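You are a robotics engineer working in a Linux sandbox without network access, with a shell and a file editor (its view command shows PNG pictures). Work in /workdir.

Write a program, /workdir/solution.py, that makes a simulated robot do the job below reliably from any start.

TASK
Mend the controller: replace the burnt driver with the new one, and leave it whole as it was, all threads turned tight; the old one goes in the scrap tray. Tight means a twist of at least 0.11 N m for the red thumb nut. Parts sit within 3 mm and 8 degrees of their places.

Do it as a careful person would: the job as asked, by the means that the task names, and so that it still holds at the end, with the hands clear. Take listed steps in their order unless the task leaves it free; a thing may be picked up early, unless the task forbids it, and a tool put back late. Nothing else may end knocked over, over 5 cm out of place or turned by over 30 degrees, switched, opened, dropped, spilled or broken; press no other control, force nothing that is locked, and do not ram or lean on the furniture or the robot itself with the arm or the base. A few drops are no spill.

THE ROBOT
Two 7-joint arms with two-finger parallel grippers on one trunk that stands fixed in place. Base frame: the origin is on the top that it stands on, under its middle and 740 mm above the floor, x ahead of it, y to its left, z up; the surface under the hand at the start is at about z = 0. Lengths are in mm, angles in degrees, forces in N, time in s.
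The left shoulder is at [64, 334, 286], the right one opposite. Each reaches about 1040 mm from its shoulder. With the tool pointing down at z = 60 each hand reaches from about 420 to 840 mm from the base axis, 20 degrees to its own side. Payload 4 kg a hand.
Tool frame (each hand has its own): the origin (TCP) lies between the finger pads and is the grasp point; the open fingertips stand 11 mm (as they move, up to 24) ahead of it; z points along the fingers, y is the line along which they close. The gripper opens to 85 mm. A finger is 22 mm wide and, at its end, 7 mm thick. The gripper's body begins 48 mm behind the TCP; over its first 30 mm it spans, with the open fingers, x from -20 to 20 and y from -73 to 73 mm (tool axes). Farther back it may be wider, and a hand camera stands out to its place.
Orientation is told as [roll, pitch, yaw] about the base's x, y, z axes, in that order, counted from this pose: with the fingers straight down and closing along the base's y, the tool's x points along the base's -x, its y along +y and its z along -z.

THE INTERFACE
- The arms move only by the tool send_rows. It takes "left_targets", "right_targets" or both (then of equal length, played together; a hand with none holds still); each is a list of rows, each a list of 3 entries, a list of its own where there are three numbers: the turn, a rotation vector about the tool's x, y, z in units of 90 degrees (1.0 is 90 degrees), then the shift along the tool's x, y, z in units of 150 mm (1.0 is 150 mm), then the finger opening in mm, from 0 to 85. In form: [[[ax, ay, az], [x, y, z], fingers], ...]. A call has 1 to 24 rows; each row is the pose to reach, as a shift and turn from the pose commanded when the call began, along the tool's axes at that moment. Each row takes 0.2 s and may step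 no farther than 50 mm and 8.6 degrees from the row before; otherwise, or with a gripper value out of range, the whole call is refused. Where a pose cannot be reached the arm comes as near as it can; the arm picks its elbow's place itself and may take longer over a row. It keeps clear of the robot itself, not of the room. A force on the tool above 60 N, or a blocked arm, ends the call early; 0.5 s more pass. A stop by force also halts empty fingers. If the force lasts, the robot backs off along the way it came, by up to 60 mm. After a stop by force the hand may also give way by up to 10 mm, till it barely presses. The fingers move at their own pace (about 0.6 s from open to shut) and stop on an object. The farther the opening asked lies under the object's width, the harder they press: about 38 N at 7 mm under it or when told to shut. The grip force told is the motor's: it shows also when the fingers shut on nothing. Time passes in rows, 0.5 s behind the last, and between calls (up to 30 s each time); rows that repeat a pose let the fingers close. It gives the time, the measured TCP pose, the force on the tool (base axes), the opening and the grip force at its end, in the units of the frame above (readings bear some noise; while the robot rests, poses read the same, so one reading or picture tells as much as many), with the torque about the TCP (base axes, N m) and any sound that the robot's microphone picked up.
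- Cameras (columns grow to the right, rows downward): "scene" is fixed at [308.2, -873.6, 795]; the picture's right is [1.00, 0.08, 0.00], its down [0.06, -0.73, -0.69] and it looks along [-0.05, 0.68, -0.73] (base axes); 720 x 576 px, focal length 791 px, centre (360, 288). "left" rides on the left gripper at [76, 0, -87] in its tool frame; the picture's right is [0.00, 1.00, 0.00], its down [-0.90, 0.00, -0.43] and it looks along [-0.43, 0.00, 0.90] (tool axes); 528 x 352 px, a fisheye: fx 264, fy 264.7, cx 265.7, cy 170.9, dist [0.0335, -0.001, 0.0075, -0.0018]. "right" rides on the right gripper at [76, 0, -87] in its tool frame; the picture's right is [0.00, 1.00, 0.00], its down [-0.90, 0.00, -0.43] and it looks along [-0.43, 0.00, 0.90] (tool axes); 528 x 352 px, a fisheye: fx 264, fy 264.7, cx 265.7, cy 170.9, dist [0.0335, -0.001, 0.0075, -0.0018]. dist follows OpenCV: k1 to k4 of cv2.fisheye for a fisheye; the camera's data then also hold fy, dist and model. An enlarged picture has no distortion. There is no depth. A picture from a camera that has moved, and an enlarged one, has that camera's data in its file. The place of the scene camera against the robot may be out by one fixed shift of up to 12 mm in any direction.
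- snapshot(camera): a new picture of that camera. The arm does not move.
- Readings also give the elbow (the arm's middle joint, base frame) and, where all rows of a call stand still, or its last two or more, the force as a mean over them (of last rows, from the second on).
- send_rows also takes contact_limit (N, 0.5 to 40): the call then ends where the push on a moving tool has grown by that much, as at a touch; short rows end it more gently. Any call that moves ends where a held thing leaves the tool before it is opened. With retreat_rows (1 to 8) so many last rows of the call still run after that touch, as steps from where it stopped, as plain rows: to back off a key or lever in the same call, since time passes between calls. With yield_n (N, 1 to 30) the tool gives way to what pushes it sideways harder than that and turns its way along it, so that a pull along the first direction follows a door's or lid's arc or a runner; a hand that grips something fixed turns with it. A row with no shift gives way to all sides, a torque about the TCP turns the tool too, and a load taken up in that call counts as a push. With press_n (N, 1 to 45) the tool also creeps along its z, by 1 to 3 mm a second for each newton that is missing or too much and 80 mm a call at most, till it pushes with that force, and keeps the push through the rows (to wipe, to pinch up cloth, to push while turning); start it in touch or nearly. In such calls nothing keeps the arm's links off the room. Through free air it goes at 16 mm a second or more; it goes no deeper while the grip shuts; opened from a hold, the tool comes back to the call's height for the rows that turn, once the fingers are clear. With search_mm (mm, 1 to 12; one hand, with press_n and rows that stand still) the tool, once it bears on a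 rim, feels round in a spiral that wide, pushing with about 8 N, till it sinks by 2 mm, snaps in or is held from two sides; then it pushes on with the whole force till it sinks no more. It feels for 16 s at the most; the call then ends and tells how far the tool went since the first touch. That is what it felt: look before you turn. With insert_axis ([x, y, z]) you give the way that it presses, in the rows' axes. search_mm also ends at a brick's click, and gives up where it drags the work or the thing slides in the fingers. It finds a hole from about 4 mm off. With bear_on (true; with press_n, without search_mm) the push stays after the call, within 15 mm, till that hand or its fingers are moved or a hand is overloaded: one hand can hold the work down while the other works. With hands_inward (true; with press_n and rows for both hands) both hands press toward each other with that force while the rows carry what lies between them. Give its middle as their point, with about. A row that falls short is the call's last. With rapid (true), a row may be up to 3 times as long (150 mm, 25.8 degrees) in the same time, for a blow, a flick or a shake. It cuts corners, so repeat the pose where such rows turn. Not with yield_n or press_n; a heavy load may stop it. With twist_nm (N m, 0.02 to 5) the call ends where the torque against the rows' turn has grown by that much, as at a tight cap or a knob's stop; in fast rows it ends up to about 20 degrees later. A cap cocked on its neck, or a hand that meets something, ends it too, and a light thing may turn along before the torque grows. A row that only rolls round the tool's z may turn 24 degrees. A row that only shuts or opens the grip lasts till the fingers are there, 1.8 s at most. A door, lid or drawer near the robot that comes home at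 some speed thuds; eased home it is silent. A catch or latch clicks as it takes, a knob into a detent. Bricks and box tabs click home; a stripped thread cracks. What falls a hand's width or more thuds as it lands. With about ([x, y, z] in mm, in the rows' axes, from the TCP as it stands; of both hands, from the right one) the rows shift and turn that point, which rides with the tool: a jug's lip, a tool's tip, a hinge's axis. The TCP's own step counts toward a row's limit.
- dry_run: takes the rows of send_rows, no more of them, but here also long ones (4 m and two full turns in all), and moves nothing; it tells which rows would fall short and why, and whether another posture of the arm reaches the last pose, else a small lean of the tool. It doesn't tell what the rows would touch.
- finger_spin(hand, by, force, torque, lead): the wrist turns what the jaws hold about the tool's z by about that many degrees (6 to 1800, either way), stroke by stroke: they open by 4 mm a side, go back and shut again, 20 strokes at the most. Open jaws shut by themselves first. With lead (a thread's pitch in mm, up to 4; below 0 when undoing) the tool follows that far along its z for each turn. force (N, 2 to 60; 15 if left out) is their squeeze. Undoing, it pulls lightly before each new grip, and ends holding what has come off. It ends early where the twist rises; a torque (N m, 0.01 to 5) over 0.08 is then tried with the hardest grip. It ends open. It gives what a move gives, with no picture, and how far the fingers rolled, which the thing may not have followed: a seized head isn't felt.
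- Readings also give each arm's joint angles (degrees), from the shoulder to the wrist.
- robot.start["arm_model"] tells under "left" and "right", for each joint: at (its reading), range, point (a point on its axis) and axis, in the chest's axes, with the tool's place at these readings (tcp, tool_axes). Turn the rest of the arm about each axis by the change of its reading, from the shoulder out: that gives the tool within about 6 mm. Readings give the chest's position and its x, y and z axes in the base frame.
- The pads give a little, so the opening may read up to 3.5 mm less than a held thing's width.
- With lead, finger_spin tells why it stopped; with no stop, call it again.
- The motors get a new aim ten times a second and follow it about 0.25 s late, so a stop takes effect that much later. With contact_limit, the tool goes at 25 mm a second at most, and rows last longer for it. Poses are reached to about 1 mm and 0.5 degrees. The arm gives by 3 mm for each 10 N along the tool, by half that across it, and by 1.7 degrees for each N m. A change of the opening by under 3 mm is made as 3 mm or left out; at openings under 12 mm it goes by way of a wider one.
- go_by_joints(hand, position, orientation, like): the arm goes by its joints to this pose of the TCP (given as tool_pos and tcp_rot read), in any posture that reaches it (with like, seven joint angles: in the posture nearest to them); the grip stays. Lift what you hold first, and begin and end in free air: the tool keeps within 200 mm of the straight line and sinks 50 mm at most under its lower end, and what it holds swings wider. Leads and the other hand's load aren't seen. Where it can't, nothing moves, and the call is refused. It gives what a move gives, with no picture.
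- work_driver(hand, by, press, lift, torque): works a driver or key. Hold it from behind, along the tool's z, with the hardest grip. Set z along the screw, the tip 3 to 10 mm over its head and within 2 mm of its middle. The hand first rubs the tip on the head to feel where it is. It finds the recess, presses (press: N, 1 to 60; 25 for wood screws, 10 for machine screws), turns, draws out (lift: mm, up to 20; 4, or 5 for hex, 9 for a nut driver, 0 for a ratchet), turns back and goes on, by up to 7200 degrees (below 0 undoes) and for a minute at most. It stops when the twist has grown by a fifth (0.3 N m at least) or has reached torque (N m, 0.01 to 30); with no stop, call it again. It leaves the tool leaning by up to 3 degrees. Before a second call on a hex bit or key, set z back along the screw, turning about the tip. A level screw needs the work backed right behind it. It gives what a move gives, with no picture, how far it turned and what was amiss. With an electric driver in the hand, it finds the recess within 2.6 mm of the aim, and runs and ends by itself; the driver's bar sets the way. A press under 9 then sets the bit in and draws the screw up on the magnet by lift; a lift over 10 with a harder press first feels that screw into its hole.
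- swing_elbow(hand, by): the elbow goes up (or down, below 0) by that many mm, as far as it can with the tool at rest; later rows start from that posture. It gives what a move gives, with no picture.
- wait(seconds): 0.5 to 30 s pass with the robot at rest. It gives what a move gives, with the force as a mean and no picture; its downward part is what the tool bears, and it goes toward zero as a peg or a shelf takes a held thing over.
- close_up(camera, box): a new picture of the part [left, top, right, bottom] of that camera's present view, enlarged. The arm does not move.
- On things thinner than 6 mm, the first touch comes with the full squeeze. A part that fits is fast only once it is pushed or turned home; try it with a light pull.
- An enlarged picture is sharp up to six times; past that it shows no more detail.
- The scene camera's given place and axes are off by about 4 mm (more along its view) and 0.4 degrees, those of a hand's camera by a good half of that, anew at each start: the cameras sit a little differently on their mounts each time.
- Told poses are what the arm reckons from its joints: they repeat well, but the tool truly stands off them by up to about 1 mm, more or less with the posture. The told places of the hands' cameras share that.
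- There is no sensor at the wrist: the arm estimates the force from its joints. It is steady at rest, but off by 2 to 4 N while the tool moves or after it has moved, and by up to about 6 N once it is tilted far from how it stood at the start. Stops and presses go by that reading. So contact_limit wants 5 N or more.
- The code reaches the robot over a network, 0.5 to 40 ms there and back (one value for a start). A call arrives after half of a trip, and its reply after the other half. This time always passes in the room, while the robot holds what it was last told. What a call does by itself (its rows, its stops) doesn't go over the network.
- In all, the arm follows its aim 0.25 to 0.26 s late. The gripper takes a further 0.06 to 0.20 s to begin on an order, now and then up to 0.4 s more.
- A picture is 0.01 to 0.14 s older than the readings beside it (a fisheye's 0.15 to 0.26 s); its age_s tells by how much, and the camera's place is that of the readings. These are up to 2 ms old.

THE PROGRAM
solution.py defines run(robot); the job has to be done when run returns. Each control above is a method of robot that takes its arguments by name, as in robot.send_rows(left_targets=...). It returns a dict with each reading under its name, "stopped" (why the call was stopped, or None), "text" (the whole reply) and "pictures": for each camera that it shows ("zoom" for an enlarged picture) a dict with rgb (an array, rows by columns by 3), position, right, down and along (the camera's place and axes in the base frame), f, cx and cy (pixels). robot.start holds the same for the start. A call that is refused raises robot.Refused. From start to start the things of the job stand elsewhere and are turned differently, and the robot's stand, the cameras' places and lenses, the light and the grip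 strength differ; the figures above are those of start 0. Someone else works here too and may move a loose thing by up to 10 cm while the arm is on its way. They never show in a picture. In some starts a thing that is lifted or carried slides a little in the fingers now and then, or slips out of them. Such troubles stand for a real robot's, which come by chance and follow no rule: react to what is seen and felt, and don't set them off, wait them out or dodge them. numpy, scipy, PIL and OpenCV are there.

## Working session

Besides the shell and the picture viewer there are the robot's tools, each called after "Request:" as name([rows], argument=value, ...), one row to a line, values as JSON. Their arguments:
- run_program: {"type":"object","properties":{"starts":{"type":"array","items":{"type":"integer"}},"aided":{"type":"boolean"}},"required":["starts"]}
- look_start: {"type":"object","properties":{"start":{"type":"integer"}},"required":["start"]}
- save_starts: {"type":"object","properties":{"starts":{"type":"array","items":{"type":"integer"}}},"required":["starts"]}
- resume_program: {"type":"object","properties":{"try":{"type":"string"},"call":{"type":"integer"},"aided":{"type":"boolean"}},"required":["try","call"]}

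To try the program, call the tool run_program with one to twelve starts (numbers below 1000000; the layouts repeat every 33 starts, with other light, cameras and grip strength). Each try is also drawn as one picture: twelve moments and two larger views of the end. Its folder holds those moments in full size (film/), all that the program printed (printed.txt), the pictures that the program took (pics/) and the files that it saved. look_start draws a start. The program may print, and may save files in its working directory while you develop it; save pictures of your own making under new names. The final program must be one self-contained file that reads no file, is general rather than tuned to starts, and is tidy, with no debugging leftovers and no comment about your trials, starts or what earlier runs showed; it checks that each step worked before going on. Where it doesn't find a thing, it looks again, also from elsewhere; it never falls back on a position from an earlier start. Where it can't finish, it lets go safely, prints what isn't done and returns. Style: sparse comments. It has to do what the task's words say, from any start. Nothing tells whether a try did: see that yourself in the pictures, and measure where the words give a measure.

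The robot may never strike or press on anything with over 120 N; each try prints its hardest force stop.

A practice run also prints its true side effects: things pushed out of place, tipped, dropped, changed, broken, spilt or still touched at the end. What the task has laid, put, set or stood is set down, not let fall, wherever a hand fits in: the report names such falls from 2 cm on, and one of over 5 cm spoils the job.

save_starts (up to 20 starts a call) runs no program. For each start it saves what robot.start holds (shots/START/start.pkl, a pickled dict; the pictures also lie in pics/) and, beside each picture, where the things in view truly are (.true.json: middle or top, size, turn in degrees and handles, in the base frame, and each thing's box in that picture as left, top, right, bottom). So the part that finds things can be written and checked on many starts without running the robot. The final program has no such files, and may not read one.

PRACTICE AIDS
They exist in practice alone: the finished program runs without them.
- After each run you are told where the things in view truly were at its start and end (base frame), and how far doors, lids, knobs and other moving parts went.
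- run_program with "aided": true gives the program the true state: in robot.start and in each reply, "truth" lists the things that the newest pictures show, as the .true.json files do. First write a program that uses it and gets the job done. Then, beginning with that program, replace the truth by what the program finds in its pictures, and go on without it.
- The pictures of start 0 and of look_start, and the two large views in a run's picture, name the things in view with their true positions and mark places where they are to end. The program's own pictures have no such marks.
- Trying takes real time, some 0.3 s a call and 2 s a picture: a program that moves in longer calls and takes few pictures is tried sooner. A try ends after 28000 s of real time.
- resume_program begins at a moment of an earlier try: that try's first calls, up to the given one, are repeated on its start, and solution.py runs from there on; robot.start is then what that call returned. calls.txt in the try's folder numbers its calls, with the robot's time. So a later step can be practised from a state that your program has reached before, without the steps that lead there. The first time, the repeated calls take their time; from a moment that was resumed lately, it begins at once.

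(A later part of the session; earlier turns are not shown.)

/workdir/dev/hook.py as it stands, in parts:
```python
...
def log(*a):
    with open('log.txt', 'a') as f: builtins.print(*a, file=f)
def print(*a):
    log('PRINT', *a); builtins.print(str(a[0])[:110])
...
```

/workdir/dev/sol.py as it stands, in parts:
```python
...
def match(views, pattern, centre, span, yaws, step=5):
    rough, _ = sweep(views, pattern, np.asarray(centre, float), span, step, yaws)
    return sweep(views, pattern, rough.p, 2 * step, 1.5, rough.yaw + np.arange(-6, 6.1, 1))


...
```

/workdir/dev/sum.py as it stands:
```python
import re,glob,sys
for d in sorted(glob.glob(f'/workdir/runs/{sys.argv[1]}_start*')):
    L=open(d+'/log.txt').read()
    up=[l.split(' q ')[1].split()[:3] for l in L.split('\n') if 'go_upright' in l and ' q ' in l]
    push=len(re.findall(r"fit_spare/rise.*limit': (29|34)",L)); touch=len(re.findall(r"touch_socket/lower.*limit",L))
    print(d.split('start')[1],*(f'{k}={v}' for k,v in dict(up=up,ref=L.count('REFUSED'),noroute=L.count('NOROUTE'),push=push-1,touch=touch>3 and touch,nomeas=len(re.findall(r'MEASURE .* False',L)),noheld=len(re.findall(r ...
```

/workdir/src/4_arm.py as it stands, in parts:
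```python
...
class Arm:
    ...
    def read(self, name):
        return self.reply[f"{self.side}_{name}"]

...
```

```bash
cd /workdir; python3 dev/sum.py 044; echo; cat > dev/nut.py <<'E'
import re,sys
L=open(f'/workdir/runs/{sys.argv[1]}/log.txt').read().split('===== '+sys.argv[2])[1].split('=====')[0].split('\n')
for l in L:
    m=re.match(r'#(\d+) t\S+ \S+/(\S+) [lr](\d+) (.*) p (\S+ \S+ \S+) r \S+ \S+ (\S+) F (\S+ \S+ \S+) Tz (\S+) o(\S+) g(\S+)',l)
    if m:
        if m[2] in('centred',) or (m[2]=='stroke' and 'twist' not in m[4] and 'tighten' in sys.argv[2]): continue
        print(f"#{m[1]} {m[2][:5]} z{m[5].split()[2]} y{float(m[6]):.0f} F{' '.join('%.0f'%float(x) for x in m[7].split())} T{m[8]}"+(' STOP' if 'STOP' in l else '')+(' '+l.split('heard')[1][:15] if 'heard' in l else ''),end='; ')
    elif 'TRUE' in l: print('\n ',' | '.join(x.strip() for x in l.split('TRUE')[1].split('|') if x.strip()[:1] in 'CN' and x.strip()),end=' ')
    elif 'MEASURE thumb' in l: print('M',l.split('nut')[1][:26])
E
python3 dev/nut.py 044_start116 "tighten the first"
```

```text
116 up=[['-52', '6', '-1']] | 117 | 118 | 121 | 122 nomeas=1 | 123 | 124 | 125 | 126 nomeas=1 | 127 | 173 up=[['11', '6', '3']] nuttry=2 | 205 up=[['13', '6', '1']] push=12 touch=37 nomeas=1 nocal=1 nuttry=4 | 
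#296 follo z62.4 y105 F-0 2 -1 T-0.18; 
  C 206 -260 33 y-62 t0 | N 295 -180 7 y73 t0 | N 232 -309 63 y60 t0 M  True 295.2 -180.4 0.0 y-1
#298 desce z42.7 y105 F1 0 -1 T-0.04; #299 desce z26.9 y105 F0 -1 1 T0.01; #300 finge z26.8 y105 F0 -1 1 T0.0; 
  C 206 -260 33 y-62 t0 | N 294 -180 7 y73 t0 | N 232 -309 63 y60 t0 #302 follo z129.5 y131 F-0 -0 -2 T-0.16; #303 follo z112.2 y170 F1 1 -0 T-0.17; #304 raise z112.6 y170 F1 -0 -1 T-0.04; 
  C 206 -260 33 y-62 t0 | N 178 -209 93 y138 t0 | N 232 -309 63 y60 t0 
  C 206 -260 33 y-62 t0 | N 178 -209 92 y138 t0 | N 232 -309 63 y60 t0 
  C 206 -260 33 y-62 t0 | N 178 -209 92 y138 t0 | N 232 -309 63 y60 t0 #308 lower z97.1 y170 F2 -0 0 T0.07; #309 lower z87.7 y170 F0 0 0 T-0.1 STOP; #310 start z87.6 y142 F-1 0 3 T0.02; #311 rise z87.7 y142 F0 -1 -1 T0.01 STOP; 
  C 206 -260 33 y-62 t0 | N 180 -210 68 y111 t0 | N 232 -309 63 y60 t0 M  True 179.1 -210.3 60.7 y1
#316 strok z86.7 y152 F2 -0 -1 T-0.05 STOP; 
  C 206 -260 33 y-62 t0 | N 180 -210 67 y26 t0 | N 232 -309 63 y60 t0 M  True 179.5 -210.3 60.4 y1
#321 strok z87.1 y102 F-1 3 2 T-0.26; #323 strok z86.1 y102 F-3 5 -1 T-0.33; #325 strok z86.0 y102 F-2 3 0 T-0.14; 
  C 206 -259 33 y-62 t0 | N 180 -210 66 y-20 t0 | N 232 -309 63 y60 t0 M  True 179.8 -209.5 59.5 y1
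#330 strok z85.7 y102 F1 2 -1 T0.05; #332 strok z85.8 y-138 F1 -1 -1 T-0.07 STOP; 
  C 206 -259 33 y-62 t0 | N 180 -210 66 y-169 t0 | N 232 -309 63 y60 t0 M  True 179.9 -209.8 58.9 y1
#337 strok z85.3 y103 F-1 2 0 T-0.21; #339 strok z85.3 y103 F-0 4 1 T-0.03; 
  C 206 -259 33 y-62 t0 | N 180 -210 66 y-80 t0 | N 232 -309 63 y60 t0 M  True 179.8 -209.7 58.3 y1
#344 strok z84.9 y103 F-2 4 -0 T-0.14; #346 strok z84.3 y102 F-2 3 -0 T-0.1; #348 strok z83.7 y102 F-0 4 1 T-0.04; #350 strok z84.1 y102 F-1 5 3 T-0.11; 
  C 206 -259 33 y-62 t0 | N 180 -210 64 y94 t0 | N 232 -309 63 y60 t0 M  True 180.4 -209.2 57.1 y1
#355 strok z83.2 y103 F1 -1 -0 T-0.29; #357 strok z83.0 y-146 F1 1 1 T-0.11 STOP; 
  C 207 -259 33 y-63 t0 | N 181 -209 64 y-65 t0 | N 232 -309 63 y60 t0 M  True 180.5 -209.5 56.5 y1
#362 strok z83.3 y151 F1 2 2 T-0.01 STOP; 
  C 207 -259 33 y-63 t0 | N 181 -209 64 y-151 t0 | N 232 -309 63 y60 t0 M  True 180.3 -209.3 56.5 y1
#366 nip_u z83.2 y-175 F1 1 0 T-0.17; #367 finge z83.1 y-175 F1 1 1 T-0.15; #368 nip_u z83.1 y178 F0 0 -1 T-0.19; #369 nip_u z83.1 y171 F-0 -0 -0 T0.0; #370 nip_u z83.1 y164 F-0 1 1 T-0.09; #371 nip_u z83.0 y157 F-2 1 0 T-0.08; #372 nip_u z83.0 y150 F1 1 -1 T-0.03; #373 finge z82.8 y150 F1 1 -1 T-0.03; #374 finge z82.8 y150 F1 1 -1 T-0.04; #375 rise z118.4 y150 F0 1 0 T-0.08; 
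```

```bash
cd /workdir; cat src/9_job.py
```

```text
STROKE_ROW = 22.5
STROKE_OPENING, TIGHTENING_GRIP = 29, 12
AIMS = np.array([(0, 0), (0, 0), (1, 0), (-1, 0), (0, 1), (0, -1)])


class Job(Rescue):
    """The steps of the repair. Each looks at how things stand, so it can be tried again."""

    def __init__(self, robot):
        super().__init__(robot)
        self.socket_x = self.hood_yaw = None
        self.slid = np.zeros(3)

    def survey(self):
        for arm in self.arms:
            arm.line(arm.frame_at(np.r_[arm.stance[:2], max(arm.stance[2], REST_HEIGHT), arm.stance[3], 0]))
            arm.settle()
        room, controller, scene = self.room, self.controller, self.scene_view()
        views = [self.hand_view(arm) for arm in self.arms] + [scene]
        self.find_leaflet(views)
        self.find(controller, views)
        views.insert(0, self.scout(controller.frame(lattice((-110, 0, 110), (-110, 0, 110), 0))))
        self.align_scene(scene, views[0])
        self.measure_leaflet(views)
        room.map_anew(views)
        self.find(self.tray, views)
        self.find(self.spare, views)
        self.hood_yaw = controller.frame.yaw
        self.hood.frame = self.hood_seat()
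        for nut in self.nuts:
            nut.frame = self.nut_seat(nut)

    def find(self, thing, views):
        thing.frame = self.spot(thing, views, 750) or self.spot(thing, views[-1:], 750)
        if thing.frame is None:
            self.locate(thing)

    def face_leaflet(self, frame):
        points = on_leaflet(lattice((-180, -60, 60, 180), (-150, 20, 120)))
        return self.scout(frame(points), frame.R @ (0, -0.88, 0.47))

    def find_leaflet(self, views):
        """Looks by turns at what is not yet seen and at the likeliest place."""
        room = self.room
        room.seen[:] = False
        for count in range(9):
            guesses = []
            # A view from behind speaks against the leaflet, so each view is also tried alone.
            for some in [views] + [[view] for view in (views[:1] if count else views)]:
                leaflet, score = match(some, LEAFLET_PATTERN, (150, 0, 0), 700, range(0, 360, 4), 8)
                if score > 0.4:
                    room.leaflet = leaflet
                    return room.map_anew(views)
                guesses.append(leaflet)
            unknown = room.cells[~room.table & ~room.seen & (length(room.cells - (150, 0, 0)) < 450)]
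            views.insert(0, self.face_leaflet(guesses[0]) if count % 2 or not len(unknown) else self.scout(unknown))
        raise Trouble("the leaflet is nowhere to be seen")

    def measure_leaflet(self, views):
        room, yaws = self.room, self.room.leaflet.yaw + np.arange(-4, 5, 2)
        for _ in range(3):
            leaflet, score = match(views[:1], LEAFLET_PATTERN, room.leaflet.p, 60, yaws)
            if score > 0.4:
                break
            views.insert(0, self.face_leaflet(room.leaflet))
        else:
            leaflet, _ = match(views, LEAFLET_PATTERN, room.leaflet.p, 60, yaws)
        room.leaflet, room.lowest = leaflet, -np.inf

    def align_scene(self, scene, view):
        """A hand's camera is better placed than the scene's, and tells how far that one is out across its view."""
        near, far = (self.spot(self.controller, [one], 70) for one in (view, scene))
        self.controller.frame = near or self.controller.frame
        if near and far:
            ray, shift = near.p - scene.camera.p, near.p - far.p
            shift -= ray * (ray @ shift) / (ray @ ray)
            if length(shift) < 25:
                self.scene_shift += shift
                scene.camera = scene.camera.shifted(shift)

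    def hood_seat(self):
        """The hood goes back the way round that it came off."""
        frame = self.controller.frame
        return level(*frame.p[:2], HOOD_SEAT, self.hood_yaw + wrap(frame.yaw - self.hood_yaw, 180))

    def nut_seat(self, nut):
        return self.hood_seat() @ level(nut.stud_x, 0, NUT_SEAT - HOOD_SEAT)

    def socket(self):
        return self.controller.frame @ level(self.socket_x, 0, DRIVER_SEAT)

    def stroke_room(self, arm, nut, seat):
        """The middle yaw and the half angle of the longest stroke that the arm can make, and its worth."""
        toward = bearing(seat.p - arm.shoulder) + 180
        for half in (67.5, 45, 33, 22.5):
            swept = np.linspace(-half, half, 9)
            yaws = toward + np.arange(half - 150, 151 - half, 10)
            places = lattice(*seat.p, np.add.outer(yaws, swept).ravel())
            stances, swings = holding_stances(places, (*nut.handle, 0, 0)), np.tile(0.8 * np.abs(swept) + 10, len(yaws))
            room = self.room.clearance(arm, stances, STROKE_OPENING, lean=2.5, swing=swings).reshape(-1, 9).min(1)
            room = np.minimum(room, self.rate(arm, nut, stances[4::9]))
            scores = np.minimum(room, 18) - np.abs(yaws - toward) / 20 - 100 * (room < 2)
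            if scores.max() > -50:
                return yaws[scores.argmax()], half, half / 3 + scores.max()
        return toward, 0, -np.inf

    def choose_stroke(self, nut, seat):
        choices = []
        for arm in self.arms:
            yaw, half, worth = self.stroke_room(arm, nut, seat)
            grip = np.array([*nut.handle, yaw - seat.yaw, 0])
            cramped = 8 * ramp(length(seat.p[:2] - arm.shoulder[:2]), 330, 230)
            effort = self.effort(arm, holding_stances(place_of(seat), grip))[0]
            choices.append((worth - cramped - effort / 2, arm, grip, half))
        worth, *choice = max(choices, key=lambda choice: choice[0])
        if np.isinf(worth):
            raise Trouble("neither hand has room to turn a thumb nut")
        return choice

    def stroke(self, arm, axis, half, rise, squeeze, **options):
        """Lets go of a nut, turns back, grips it and turns it from -half to half while it rises."""
        def sweep_to(begin, end, z_begin, z_end):
            n = int(max(np.ceil(abs(end - begin) / STROKE_ROW - 0.05), 1))
            steps = np.linspace((z_begin, begin), (z_end, end), n + 1)[1:]
            return [axis @ level(0, 0, z, turn) for z, turn in steps]

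        now = axis.inverse() @ arm.frame
        axis = arm.frame @ level(0, 0, -now.p[2], -now.yaw)
        back = sweep_to(now.yaw, -half, now.p[2], 0)
        forth = sweep_to(-half, half, 0, rise)
        frames = [arm.frame] + back + [back[-1]] * 2
        orders = [STROKE_OPENING] * (len(frames) - 1) + [squeeze]
        if options:
            return arm.send(frames, orders) or arm.send(forth, **options)
        return arm.send(frames + forth, orders + [squeeze] * len(forth))

    def centred(self, arm, nut, axis):
        """Opens the fingers and gives the axis for the next strokes, where the nut is seen to be."""
        # After letting go, the arm springs back to its aim only once it moves.
        arm.send([arm.frame, arm.frame.shifted(UP), arm.frame], [STROKE_OPENING] * 3)
        arm.settle(0.3)
        nut.frame = level(*axis.p[:2], nut.frame.p[2], nut.frame.yaw)
        if not self.measure(nut, arm, doubt=6) or apart(nut.frame, axis) > 6:
            arm.rise(HOVER)
            raise Trouble("a thumb nut is no longer between the fingers")
        axis = Frame(nut.frame(nut.handle), axis.R)
        arm.line(axis @ level(0, 0, 0, (axis.inverse() @ arm.frame).yaw))
        return axis

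    def holds_fast(self, arm, nut, force):
        """Tries to lift a gripped nut; tells whether its thread keeps it down."""
        height = arm.frame.p[2]
        return arm.rise(12, 1.5, contact_limit=force) and arm.grips(nut) and arm.frame.p[2] < height + 4

    def unscrew(self, nut):
        if not nut.fitted:
            return
        self.make_room()
        nut.frame = level(*self.nut_seat(nut).p[:2], nut.frame.p[2])
        arm, grip, half = self.approach(nut, lambda: self.choose_stroke(nut, nut.frame))
        self.go_down_to(arm, nut, grip)
        axis, height, turns = arm.frame, nut.frame.p[2] - NUT_SEAT, half / 180
        for count in range(1, int(13 / turns)):
            rise = np.clip(THREAD_LENGTH + 0.3 - height, 0, THREAD_PITCH * turns)
            self.stroke(arm, axis, half, rise, TIGHTENING_GRIP if count < 3 else nut.squeeze)
            height += THREAD_PITCH * turns
            axis, nut.frame = axis.shifted(rise * UP), nut.frame.shifted(rise * UP)
            if height > THREAD_LENGTH + 0.3 and arm.grips(nut):
                gripped = arm.frame
                if not arm.rise(12, 1.5, contact_limit=7) and arm.grips(nut):
                    arm.load, nut.held = nut, Frame(-np.array(nut.handle))
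                    return self.put_aside(arm)
                arm.fingers(STROKE_OPENING)
                arm.line(gripped)
            if count * turns % 1.5 < turns or not arm.grips(nut):
                axis = self.centred(arm, nut, axis)
        arm.fingers(nut.opening)
        raise Trouble("a thumb nut does not come off")

    def grip_hood(self):
        hood = self.hood
        hood.frame = self.hood_seat()
        arm, grip, _ = self.approach(hood, lambda: self.choose_grip(hood, None))
        self.controller.frame = hood.frame.shifted(-HOOD_SEAT * UP)
        self.go_down_to(arm, hood, grip)
        self.grasp(arm, hood)
        return arm

    def slide(self, shift):
        """Draws the controller over the table by its hood."""
        arm = self.grip_hood()
        start = arm.frame
        arm.line(start.shifted(shift), 4, contact_limit=25)
        motion = level(*(arm.frame.p - start.p)[:2])
        self.let_go(arm, self.hood.frame)
        self.carry_fitted(motion)
        self.controller.frame, self.slid = motion @ self.controller.frame, self.slid + motion.p

    def make_room(self):
        """Slides the controller a little if it stands where a nut cannot be turned."""
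        def worth(shift):
            return min(max(self.stroke_room(arm, nut, self.nut_seat(nut).shifted(shift))[2] for arm in self.arms)
                       for nut in self.nuts) - length(shift) / 2

        if np.isinf(worth(0 * UP)):
            outline = self.controller.frame(lattice(np.linspace(-78, 78, 5), (-42, 0, 42), 0))
            shifts = [far * heading(angle) for far in (35, 50, 70) for angle in range(0, 360, 30)]
            shifts = [shift for shift in shifts if self.room.bareness(outline + shift, self.controller).min() > 8]
            if shifts:
                self.slide(max(shifts, key=worth))

    def slide_back(self):
        if length(self.slid) > 20:
            self.slide(-self.slid * (1 - 12 / length(self.slid)))

    def take_off_hood(self):
        self.controller.pattern = HOODED_PATTERN
        if self.hood.fitted:
            arm = self.grip_hood()
            self.lift(arm)
            self.put_aside(arm)
        self.controller.pattern = OPEN_PATTERN

    def look_at_controller(self, arms, tours, yaws=()):
        for _ in range(5):
            arm, (stance,) = self.viewpoints(arms, self.controller.frame.p, tours, yaws)
            self.move(arm, stance, None if arm.load else 85)
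            # Only the open controller shows which way round it stands.
            if self.measure(self.controller, arm, either_way=self.socket_x is None):
                return arm
            arm.failed.append(stance)
            self.locate(self.controller, arm)
        raise Trouble("the controller cannot be made out")

    def find_burnt(self):
        arm = self.look_at_controller(self.arms, [[(45, 0)]])
        sinks = [self.controller.frame(lattice(x + np.linspace(-6, 6, 9), (-2, 2.5, 7), 40)) for x in SOCKETS_X]
        view = arm.picture(np.vstack(sinks), border=30)
        purple = np.array([votes([view], "purple", sink).mean() for sink in sinks])
        if np.sort(purple)[1] - purple.min() < 0.5:
            raise Trouble("no driver looks burnt")
        self.socket_x = SOCKETS_X[purple.argmin()]

    def tray_goals(self):
        return dict.fromkeys(self.arms, turned_places(self.tray.frame(lattice((-20, 0, 20), 0, 4)), 30))

    def pull_burnt(self):
        burnt, controller = self.burnt, self.controller
        for _ in range(5):
            burnt.frame = self.socket()
            arm, grip, _ = self.choose_grip(burnt, self.tray_goals())
            self.hover(arm, holding_stances(place_of(burnt.frame), grip)[0], burnt.opening)
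            if not self.measure(controller, arm, doubt=-15):
                self.locate(controller, arm)
            elif apart(self.socket(), burnt.frame) < 6:
                burnt.frame = self.socket()
                self.go_down_to(arm, burnt, grip)
                self.grasp(arm, burnt)
                self.lift(arm)
                controller.filled.remove(self.socket_x)
                return arm
        raise Trouble("the controller cannot be made out")

    def take_burnt(self):
        if self.socket_x in self.controller.filled:
            return self.pull_burnt()
        if self.burnt.astray:
            self.seek(self.burnt)
            return self.pick_fallen(self.burnt, self.tray_goals())
        return self.fetch(self.burnt, self.tray_goals())

    def scrap_burnt(self):
        burnt, arm = self.burnt, self.take_burnt()
        for _ in range(6):
            places = self.tray_goals()[arm]
            stances = holding_stances(places, stance_of(burnt.held.inverse()))
            room = self.rate(arm, burnt, stances)
            if room.max() <= 0:
                self.put_aside(arm, self.takers(burnt, self.tray_goals()))
                arm = self.take_burnt()
                continue
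            best = (np.minimum(room, 15) - self.effort(arm, stances) - 100 * (room <= 0)).argmax()
            self.hover(arm, stances[best], height=TRAVEL_HEIGHT - stances[best, 2])
            expected = self.tray.frame
            self.locate(self.tray, arm)
            if apart(self.tray.frame, expected) < 10:
                return self.set_down(arm, level(*places[best]).shifted(self.tray.frame.p - expected.p))
        raise Trouble("the scrap tray cannot be reached")

    def bring_over(self, arm, stance, height, doubt):
        """Carries the load over its place on the controller, following that if it has moved."""
        for _ in range(5):
            expected = stance()
            self.hover(arm, expected, height=height)
            if not self.measure(self.controller, arm, doubt):
                self.find_again(self.controller, arm)
            elif length(stance()[:2] - expected[:2]) < 6:
                return self.measure_held(arm)
        raise Trouble("the controller cannot be made out")

    def touch_socket(self, arm, aim):
        """Sets the driver's pins on the socket, until one picture shows both in line."""
        for start in (7, 2, 2, 2, 2, 2):
            short = self.lower(arm, self.socket() @ level(*aim, PIN_LENGTH), start, force=5, beyond=8)
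            if short < -4:
                return
            if short > 0.8:
                # A stop may leave the hand a little above the touch.
                arm.rise(-min(short, 2))
            self.measure_both(arm, self.socket()(lattice((-34, 34), (-24, 42), 0)), DRIVER_SEAT + PIN_LENGTH)
            if np.abs((self.socket().inverse() @ arm.frame @ self.spare.held).p[:2] - aim).max() < 0.45:
                return

    def fit_spare(self):
        spare, controller = self.spare, self.controller
        arm = self.fetch(spare, dict.fromkeys(self.arms, place_of(self.socket())))
        self.bring_over(arm, lambda: self.holding_at(arm, self.socket()), 50, -15)
        arm.line(arm.frame_at(self.holding_at(arm, self.socket())).shifted(26 * UP))
        arm.rise(-13, 5, contact_limit=8)
        for count, aim in enumerate(AIMS * 0.8):
            self.touch_socket(arm, aim)
            arm.rise(-33, 1.5, contact_limit=34 if count else 29)
            self.check_hold(arm)
            if "snap" in arm.reply["text"]:
                break
            arm.rise(3)
        else:
            arm.rise(30)
            raise Trouble("the new driver does not go in")
        controller.filled.append(self.socket_x)
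        self.let_go(arm, self.socket())
        self.measure(controller, arm, doubt=-15)

    def put_on_hood(self):
        hood = self.hood
        arm = self.fetch(hood, dict.fromkeys(self.arms, place_of(self.hood_seat())))
        known = self.controller.frame
        self.look_at_controller([arm], [[(35, -115)], [(35, 115)]], [self.holding_at(arm, self.hood_seat())[3]])
        if apart(known, self.controller.frame) < 9 and abs(wrap(known.yaw - self.controller.frame.yaw)) < 3:
            self.controller.frame = known
        self.hover(arm, self.holding_at(arm, self.hood_seat()), height=60)
        self.measure_both(arm, (arm.frame @ hood.held)(hood.box(10)))
        short = self.lower(arm, self.hood_seat().shifted(18 * UP), start=38, force=7, beyond=0, step=5)
        for aim in AIMS * 1.5 if short < 3 else ():
            self.measure_both(arm, (arm.frame @ hood.held)(hood.box(15)))
            if self.lower(arm, self.hood_seat() @ level(*aim), start=17, force=8) < 2.5:
                self.controller.pattern = HOODED_PATTERN
                return self.let_go(arm, self.hood_seat())
            arm.line(arm.frame.shifted((HOOD_SEAT + 18 - (arm.frame @ hood.held).p[2]) * UP))
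        arm.rise(50)
        raise Trouble("the hood does not go on")

    def start_nut(self, arm, nut):
        """Turns a nut onto its stud under a light push, and keeps hold of it until it stands a light pull."""
        def stance():
            seat = self.nut_seat(nut)
            return np.r_[seat(nut.handle), self.stroke_room(arm, nut, seat)[0], 0]

        for aim in AIMS * 1.5:
            self.bring_over(arm, stance, 30, 0)
            nut.held = Frame(nut.held.p)
            start = level(*self.find_stud(arm, self.nut_seat(nut)) + (*aim, THREAD_LENGTH), arm.stance[3])
            self.lower(arm, start, start=9, force=5)
            for stir, turns in ((0, range(7, 29, 7)), (1.2, range(3, 43, 3))):
                stirred = [stir * heading(10 * turn) * (turn < turns[-1]) for turn in turns]
                arm.send([arm.frame @ level(*shift, -turn) for shift, turn in zip(stirred, turns)], press_n=5)
                self.check_hold(arm)
                if (arm.frame @ nut.held).p[2] < start.p[2] + 1:
                    break
            if self.holds_fast(arm, nut, 5):
                nut.frame, nut.held, arm.load = start, None, None
                return
        raise Trouble("a thumb nut does not go over its stud")

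    def screw_on(self, nut):
        self.make_room()
        if not nut.fitted:
            arm = self.choose_stroke(nut, self.nut_seat(nut))[0]
            self.fetch(nut, {arm: turned_places(self.nut_seat(nut).p)})
            self.start_nut(arm, nut)
        else:
            arm, grip, _ = self.approach(nut, lambda: self.choose_stroke(nut, nut.frame))
            self.go_down_to(arm, nut, grip)
        yaw, half, _ = self.stroke_room(arm, nut, nut.frame)
        axis = self.centred(arm, nut, arm.frame_at(np.r_[nut.frame(nut.handle), yaw, 0]))
        turns, stops = max(half, STROKE_ROW) / 180, 0
        for count in range(1, int(9 / turns)):
            rise = -np.clip(nut.frame.p[2] - NUT_SEAT, 0, THREAD_PITCH * turns)
            stops = stops + 1 if self.stroke(arm, axis, -180 * turns, rise, TIGHTENING_GRIP, twist_nm=0.25) else 0
            if stops < 2:
                axis, nut.frame = axis.shifted(rise * UP), nut.frame.shifted(rise * UP)
            if count * turns % 1.5 < turns or stops or not arm.grips(nut):
                axis = self.centred(arm, nut, axis)
            if stops >= 2 and nut.frame.p[2] < NUT_SEAT + 1.2 and self.nip_up(arm, nut, axis):
                arm.fingers(nut.opening)
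                return arm.rise(HOVER)
            if stops >= 5:
                break
        arm.fingers(nut.opening)
        arm.rise(HOVER)
        self.unscrew(nut)
        raise Trouble("a thumb nut does not run down its thread")

    def nip_up(self, arm, nut, axis):
        """Twists a seated nut until the fingers slip, and lets go without easing back; tells whether it is tight."""
        begin = axis @ level(0, 0, 0, STROKE_ROW)
        arm.send(arm.spaced([begin, begin @ level(0, 0, 0, -8)]))
        idle = arm.read("wrist_torque")[2]
        arm.fingers(TIGHTENING_GRIP)
        twists = []
        for _ in range(5):
            arm.send([arm.frame @ level(0, 0, 0, -turn) for turn in (3.5, 7)])
            twists.append(arm.read("wrist_torque")[2] - idle)
        tight = arm.grips(nut) and sorted(twists)[-2] > TIGHT
        arm.fingers(STROKE_OPENING)
        return tight

    def withdraw(self):
        work = np.array([(*thing.frame.p, 90) for thing in self.things if thing.frame] or [(0, 0, 0, 0)])
        for arm in sorted(self.arms, key=lambda arm: arm.frame.p[2]):
            self.rest(arm, work)

    def steps(self):
        first, second = self.nuts
        return [("find the parts", self.survey),
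                ("take off the first thumb nut", lambda: self.unscrew(first)),
                ("take off the second thumb nut", lambda: self.unscrew(second)),
                ("take off the hood", self.take_off_hood),
                ("find the burnt driver", self.find_burnt),
                ("put the burnt driver in the scrap tray", self.scrap_burnt),
                ("fit the new driver", self.fit_spare),
                ("put the hood back", self.put_on_hood),
                ("tighten the second thumb nut", lambda: self.screw_on(second)),
                ("tighten the first thumb nut", lambda: self.screw_on(first)),
                ("slide the controller back", self.slide_back),
                ("take the hands away", self.withdraw)]

    def tidy_up(self):
        """After trouble: sets down what is held and picks up what has fallen."""
        for arm in self.arms:
            self.check_hold(arm)
            if arm.load:
                self.put_aside(arm)
        for thing in self.things:
            if thing.astray and thing is not self.burnt:
                self.retrieve(thing)

    def attempt(self, name, step):
        for arm in self.arms:
            arm.failed = []
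        for _ in range(6):
            try:
                self.tidy_up()
                step()
                return True
            except Exception as trouble:
                print(f"{name}: {trouble}")
        return False

    def ease_down(self, arm):
        """Lowers a load where it is until it bears, and lets go."""
        for _ in range(30):
            if arm.frame.p[2] < 5 or arm.rise(-min(arm.frame.p[2] - 4, 70), 3, contact_limit=8):
                break
        self.let_go(arm, arm.frame @ arm.load.held)

    def give_up(self):
        """Sets any load down, lets go and takes the hands away."""
        for arm, put_down in itertools.product(self.arms, (self.put_aside, self.ease_down)):
                if arm.load:
                    put_down(arm)
                elif arm.read("finger_force") > 5:
                    arm.fingers(min(arm.read("opening") + 12, 85))
            self.withdraw()


def run(robot):
    job = Job(robot)
    steps = job.steps()
    while steps and job.attempt(*steps[0]):
        steps.pop(0)
    if steps:
        job.give_up()
    print("Not done: " + "; ".join(name for name, _ in steps) if steps else "The controller is mended.")
```

```bash
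cd /workdir; cat dev/nut.py; ls runs | tail -50
```

```text
import re,sys
L=open(f'/workdir/runs/{sys.argv[1]}/log.txt').read().split('===== '+sys.argv[2])[1].split('=====')[0].split('\n')
for l in L:
    m=re.match(r'#(\d+) t\S+ \S+/(\S+) [lr](\d+) (.*) p (\S+ \S+ \S+) r \S+ \S+ (\S+) F (\S+ \S+ \S+) Tz (\S+) o(\S+) g(\S+)',l)
    if m:
        if m[2] in('centred',) or (m[2]=='stroke' and 'twist' not in m[4] and 'tighten' in sys.argv[2]): continue
        print(f"#{m[1]} {m[2][:5]} z{m[5].split()[2]} y{float(m[6]):.0f} F{' '.join('%.0f'%float(x) for x in m[7].split())} T{m[8]}"+(' STOP' if 'STOP' in l else '')+(' '+l.split('heard')[1][:15] if 'heard' in l else ''),end='; ')
    elif 'TRUE' in l: print('\n ',' | '.join(x.strip() for x in l.split('TRUE')[1].split('|') if x.strip()[:1] in 'CN' and x.strip()),end=' ')
    elif 'MEASURE thumb' in l: print('M',l.split('nut')[1][:26])
038_start101
039_start101
039_start29
039_start36
039_start40
039_start49
039_start5
039_start50
039_start51
039_start67
039_start75
040_start103
040_start104
040_start106
040_start107
040_start108
040_start109
040_start110
040_start111
040_start112
040_start113
040_start114
040_start115
041_start107
041_start109
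041_start131
041_start133
041_start135
041_start139
041_start140
041_start141
041_start142
041_start173
043_start173
043_start205
043_start206
043_start50
043_start75
044_start116
044_start117
044_start118
044_start121
044_start122
044_start123
044_start124
044_start125
044_start126
044_start127
044_start173
044_start205
```

```bash
cd /workdir; python3 dev/nut.py 044_start116 "tighten the first" | cut -c1-700; echo; echo ------; python3 dev/nut.py 044_start121 "tighten the first" | cut -c1-700;  ls runs/044_start121
```

```text
#296 follo z62.4 y105 F-0 2 -1 T-0.18; 
  C 206 -260 33 y-62 t0 | N 295 -180 7 y73 t0 | N 232 -309 63 y60 t0 M  True 295.2 -180.4 0.0 y-1
#298 desce z42.7 y105 F1 0 -1 T-0.04; #299 desce z26.9 y105 F0 -1 1 T0.01; #300 finge z26.8 y105 F0 -1 1 T0.0; 
  C 206 -260 33 y-62 t0 | N 294 -180 7 y73 t0 | N 232 -309 63 y60 t0 #302 follo z129.5 y131 F-0 -0 -2 T-0.16; #303 follo z112.2 y170 F1 1 -0 T-0.17; #304 raise z112.6 y170 F1 -0 -1 T-0.04; 
  C 206 -260 33 y-62 t0 | N 178 -209 93 y138 t0 | N 232 -309 63 y60 t0 
  C 206 -260 33 y-62 t0 | N 178 -209 92 y138 t0 | N 232 -309 63 y60 t0 
  C 206 -260 33 y-62 t0 | N 178 -209 92 y138 t0 | N 232 -309 63 y60 t0 #308 lower z97.1 y170 F2 -0 0 T0.07; #309 lower z87.7 y170 F0 0 0 T-0.1 STOP; #310 start z87.6 y142 F-1 0 3 T0.02; #311 rise z87.7 y142 F0 -1 -1 T0.01 STOP; 
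  C 206 -260 33 y-62 t0 | N 180 -210 68 y111 t0 | N 232 -309 63 y60 t0 M  True 179.1 -210.3 60.7 y1
#316 strok z86.7 y152 F2 -0 -1 T-0.05 STOP; 
  C 206 -260 33 y-62 t0 | N 180 -210 67 y26 t0 | N 232 -309 63 y60 t0 M  True 179.5 -210.3 60.4 y1
#321 strok z87.1 y102 F-1 3 2 T-0.26; #323 strok z86.1 y102 F-3 5 -1 T-0.33; #325 strok z86.0 y102 F-2 3 0 T-0.14; 
  C 206 -259 33 y-62 t0 | N 180 -210 66 y-20 t0 | N 232 -309 63 y60 t0 M  True 179.8 -209.5 59.5 y1
#330 strok z85.7 y102 F1 2 -1 T0.05; #332 strok z85.8 y-138 F1 -1 -1 T-0.07 STOP; 
  C 206 -259 33 y-62 t0 | N 180 -210 66 y-169 t0 | N 232 -309 63 y60 t0 M  True 179.9 -209.8 58.9 y1
#337 strok z85.3 y103 F-1 2 0 T-0.21; #339 strok z85.3 y103 F-0 4 1 T-0.03; 
  C 206 -259 33 y-62 t0 | N 180 -210 66 y-80 t0 | N 232 -309 63 y60 t0 M  True 179.8 -209.7 58.3 y1
#344 strok z84.9 y103 F-2 4 -0 T-0.14; #346 strok z84.3 y102 F-2 3 -0 T-0.1; #348 strok z83.7 y102 F-0 4 1 T-0.04; #350 strok z84.1 y102 F-1 5 3 T-0.11; 
  C 206 -259 33 y-62 t0 | N 180 -210 64 y94 t0 | N 232 -309 63 y60 t0 M  True 180.4 -209.2 57.1 y1
#355 strok z83.2 y103 F1 -1 -0 T-0.29; #357 strok z83.0 y-146 F1 1 1 T-0.11 STOP; 
  C 207 -259 33 y-63 t0 | N 181 -209 64 y-65 t0 | N 232 -309 63 y60 t0 M  True 180.5 -209.5 56.5 y1
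#362 strok z83.3 y151 F1 2 2 T-0.01 STOP; 
  C 207 -259 33 y-63 t0 | N 181 -209 64 y-151 t0 | N 232 -309 63 y60 t0 M  True 180.3 -209.3 56.5 y1
#366 nip_u z83.2 y-175 F1 1 0 T-0.17; #367 finge z83.1 y-175 F1 1 1 T-0.15; #368 nip_u z83.1 y178 F0 0 -1 T-0.19; #369 nip_u z83.1 y171 F-0 -0 -0 T0.0; #370 nip_u z83.1 y164 F-0 1 1 T-0.09; #371 nip_u z83.0 y157 F-2 1 0 T-0.08; #372 nip_u z83.0 y150 F1 1 -1 T-0.03; #373 finge z82.8 y150 F1 1 -1 T-0.03; #374 finge z82.8 y150 F1 1 -1 T-0.04; #375 rise z118.4 y150 F0 1 0 T-0.08; 

------
#269 follo z62.3 y-160 F2 2 0 T0.16; 
  C 150 -182 33 y-60 t0 | N 223 -36 7 y96 t0 | N 178 -230 63 y110 t0 M  True 224.0 -36.5 0.0 y-16
#271 desce z41.5 y-160 F1 2 2 T0.2; #272 desce z26.6 y-160 F-1 2 2 T0.27; #273 finge z26.5 y-160 F-1 1 2 T0.26; 
  C 150 -182 33 y-60 t0 | N 223 -37 7 y97 t1 | N 178 -230 63 y110 t0 #275 follo z129.7 y154 F2 3 0 T0.25; #276 follo z112.8 y95 F2 1 -1 T0.18; 
  C 150 -182 33 y-60 t0 | N 123 -132 93 y-8 t1 | N 178 -230 63 y110 t0 
  C 150 -182 33 y-60 t0 | N 123 -132 94 y-8 t1 | N 178 -230 63 y110 t0 
  C 150 -182 33 y-60 t0 | N 123 -132 94 y-8 t1 | N 178 -230 63 y110 t0 #280 lower z96.9 y96 F2 2 1 T0.38; #281 lower z91.6 y96 F2 3 2 T0.42 STOP; #282 start z90.7 y68 F0 5 5 T0.32; #283 start z86.8 y25 F-0 6 8 T0.25; #284 rise z86.8 y25 F-0 6 2 T0.22 STOP; 
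  C 150 -182 33 y-60 t0 | N 123 -133 68 y-78 t0 | N 178 -230 63 y111 t0 M  True 121.7 -132.2 60.7 y9
#289 strok z86.8 y28 F2 4 1 T0.08; #291 strok z86.7 y28 F1 6 -1 T0.21; #293 strok z86.7 y28 F1 6 1 T0.06; #295 strok z86.0 y28 F2 6 -0 T0.02; 
  C 150 -182 33 y-60 t0 | N 123 -133 66 y103 t0 | N 178 -230 63 y111 t0 M  True 121.9 -132.4 59.5 y9
#300 strok z86.0 y28 F-1 8 0 T0.11; #302 strok z85.4 y28 F-0 6 -1 T0.09; #304 strok z85.1 y28 F-1 3 1 T-0.18; #306 strok z84.9 y28 F1 4 -1 T-0.06; 
  C 151 -182 33 y-60 t0 | N 123 -133 65 y-78 t0 | N 178 -230 63 y110 t0 M  True 122.8 -132.2 58.3 y9
#311 strok z84.5 y28 F0 4 -0 T0.16; #313 strok z83.7 y28 F-1 4 -1 T0.23; #315 strok z83.7 y28 F2 6 1 T0.25; #317 strok z84.0 y114 F-0 1 -1 T0.19 STOP; 
  C 151 -181 33 y-61 t0 | N 124 -132 64 y-171 t0 | N 178 -230 63 y110 t0 M  True 123.4 -132.4 57.1 y9
#322 strok z83.6 y60 F0 4 1 T0.26 STOP; 
  C 151 -181 33 y-61 t0 | N 124 -132 64 y86 t0 | N 178 -230 63 y110 t0 M  True 123.3 -132.5 57.1 y9
#326 nip_u z83.7 y110 F1 2 -1 T0.09; #327 finge z83.7 y110 F2 2 -0 T0.09; #328 nip_u z83.7 y102 F1 3 -2 T0.24; #329 nip_u z83.6 y96 F1 0 -1 T0.22; #330 nip_u z83.6 y89 F1 1 -1 T0.18; #331 nip_u z83.6 y82 F-0 3 -1 T0.27; #332 nip_u z83.6 y75 F2 2 -0 T0.11; #333 finge z83.6 y75 F2 1 -1 T0.12; #334 finge z83.6 y75 F2 1 -1 T0.13; #335 rise z119.6 y75 F0 2 -2 T-0.03; 
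calls.txt
film
film.png
log.txt
pics
printed.txt
solution.py
state_0.pkl
state_114.pkl
state_117.pkl
state_13.pkl
state_131.pkl
state_159.pkl
state_179.pkl
state_268.pkl
state_335.pkl
state_58.pkl
state_99.pkl
v
```

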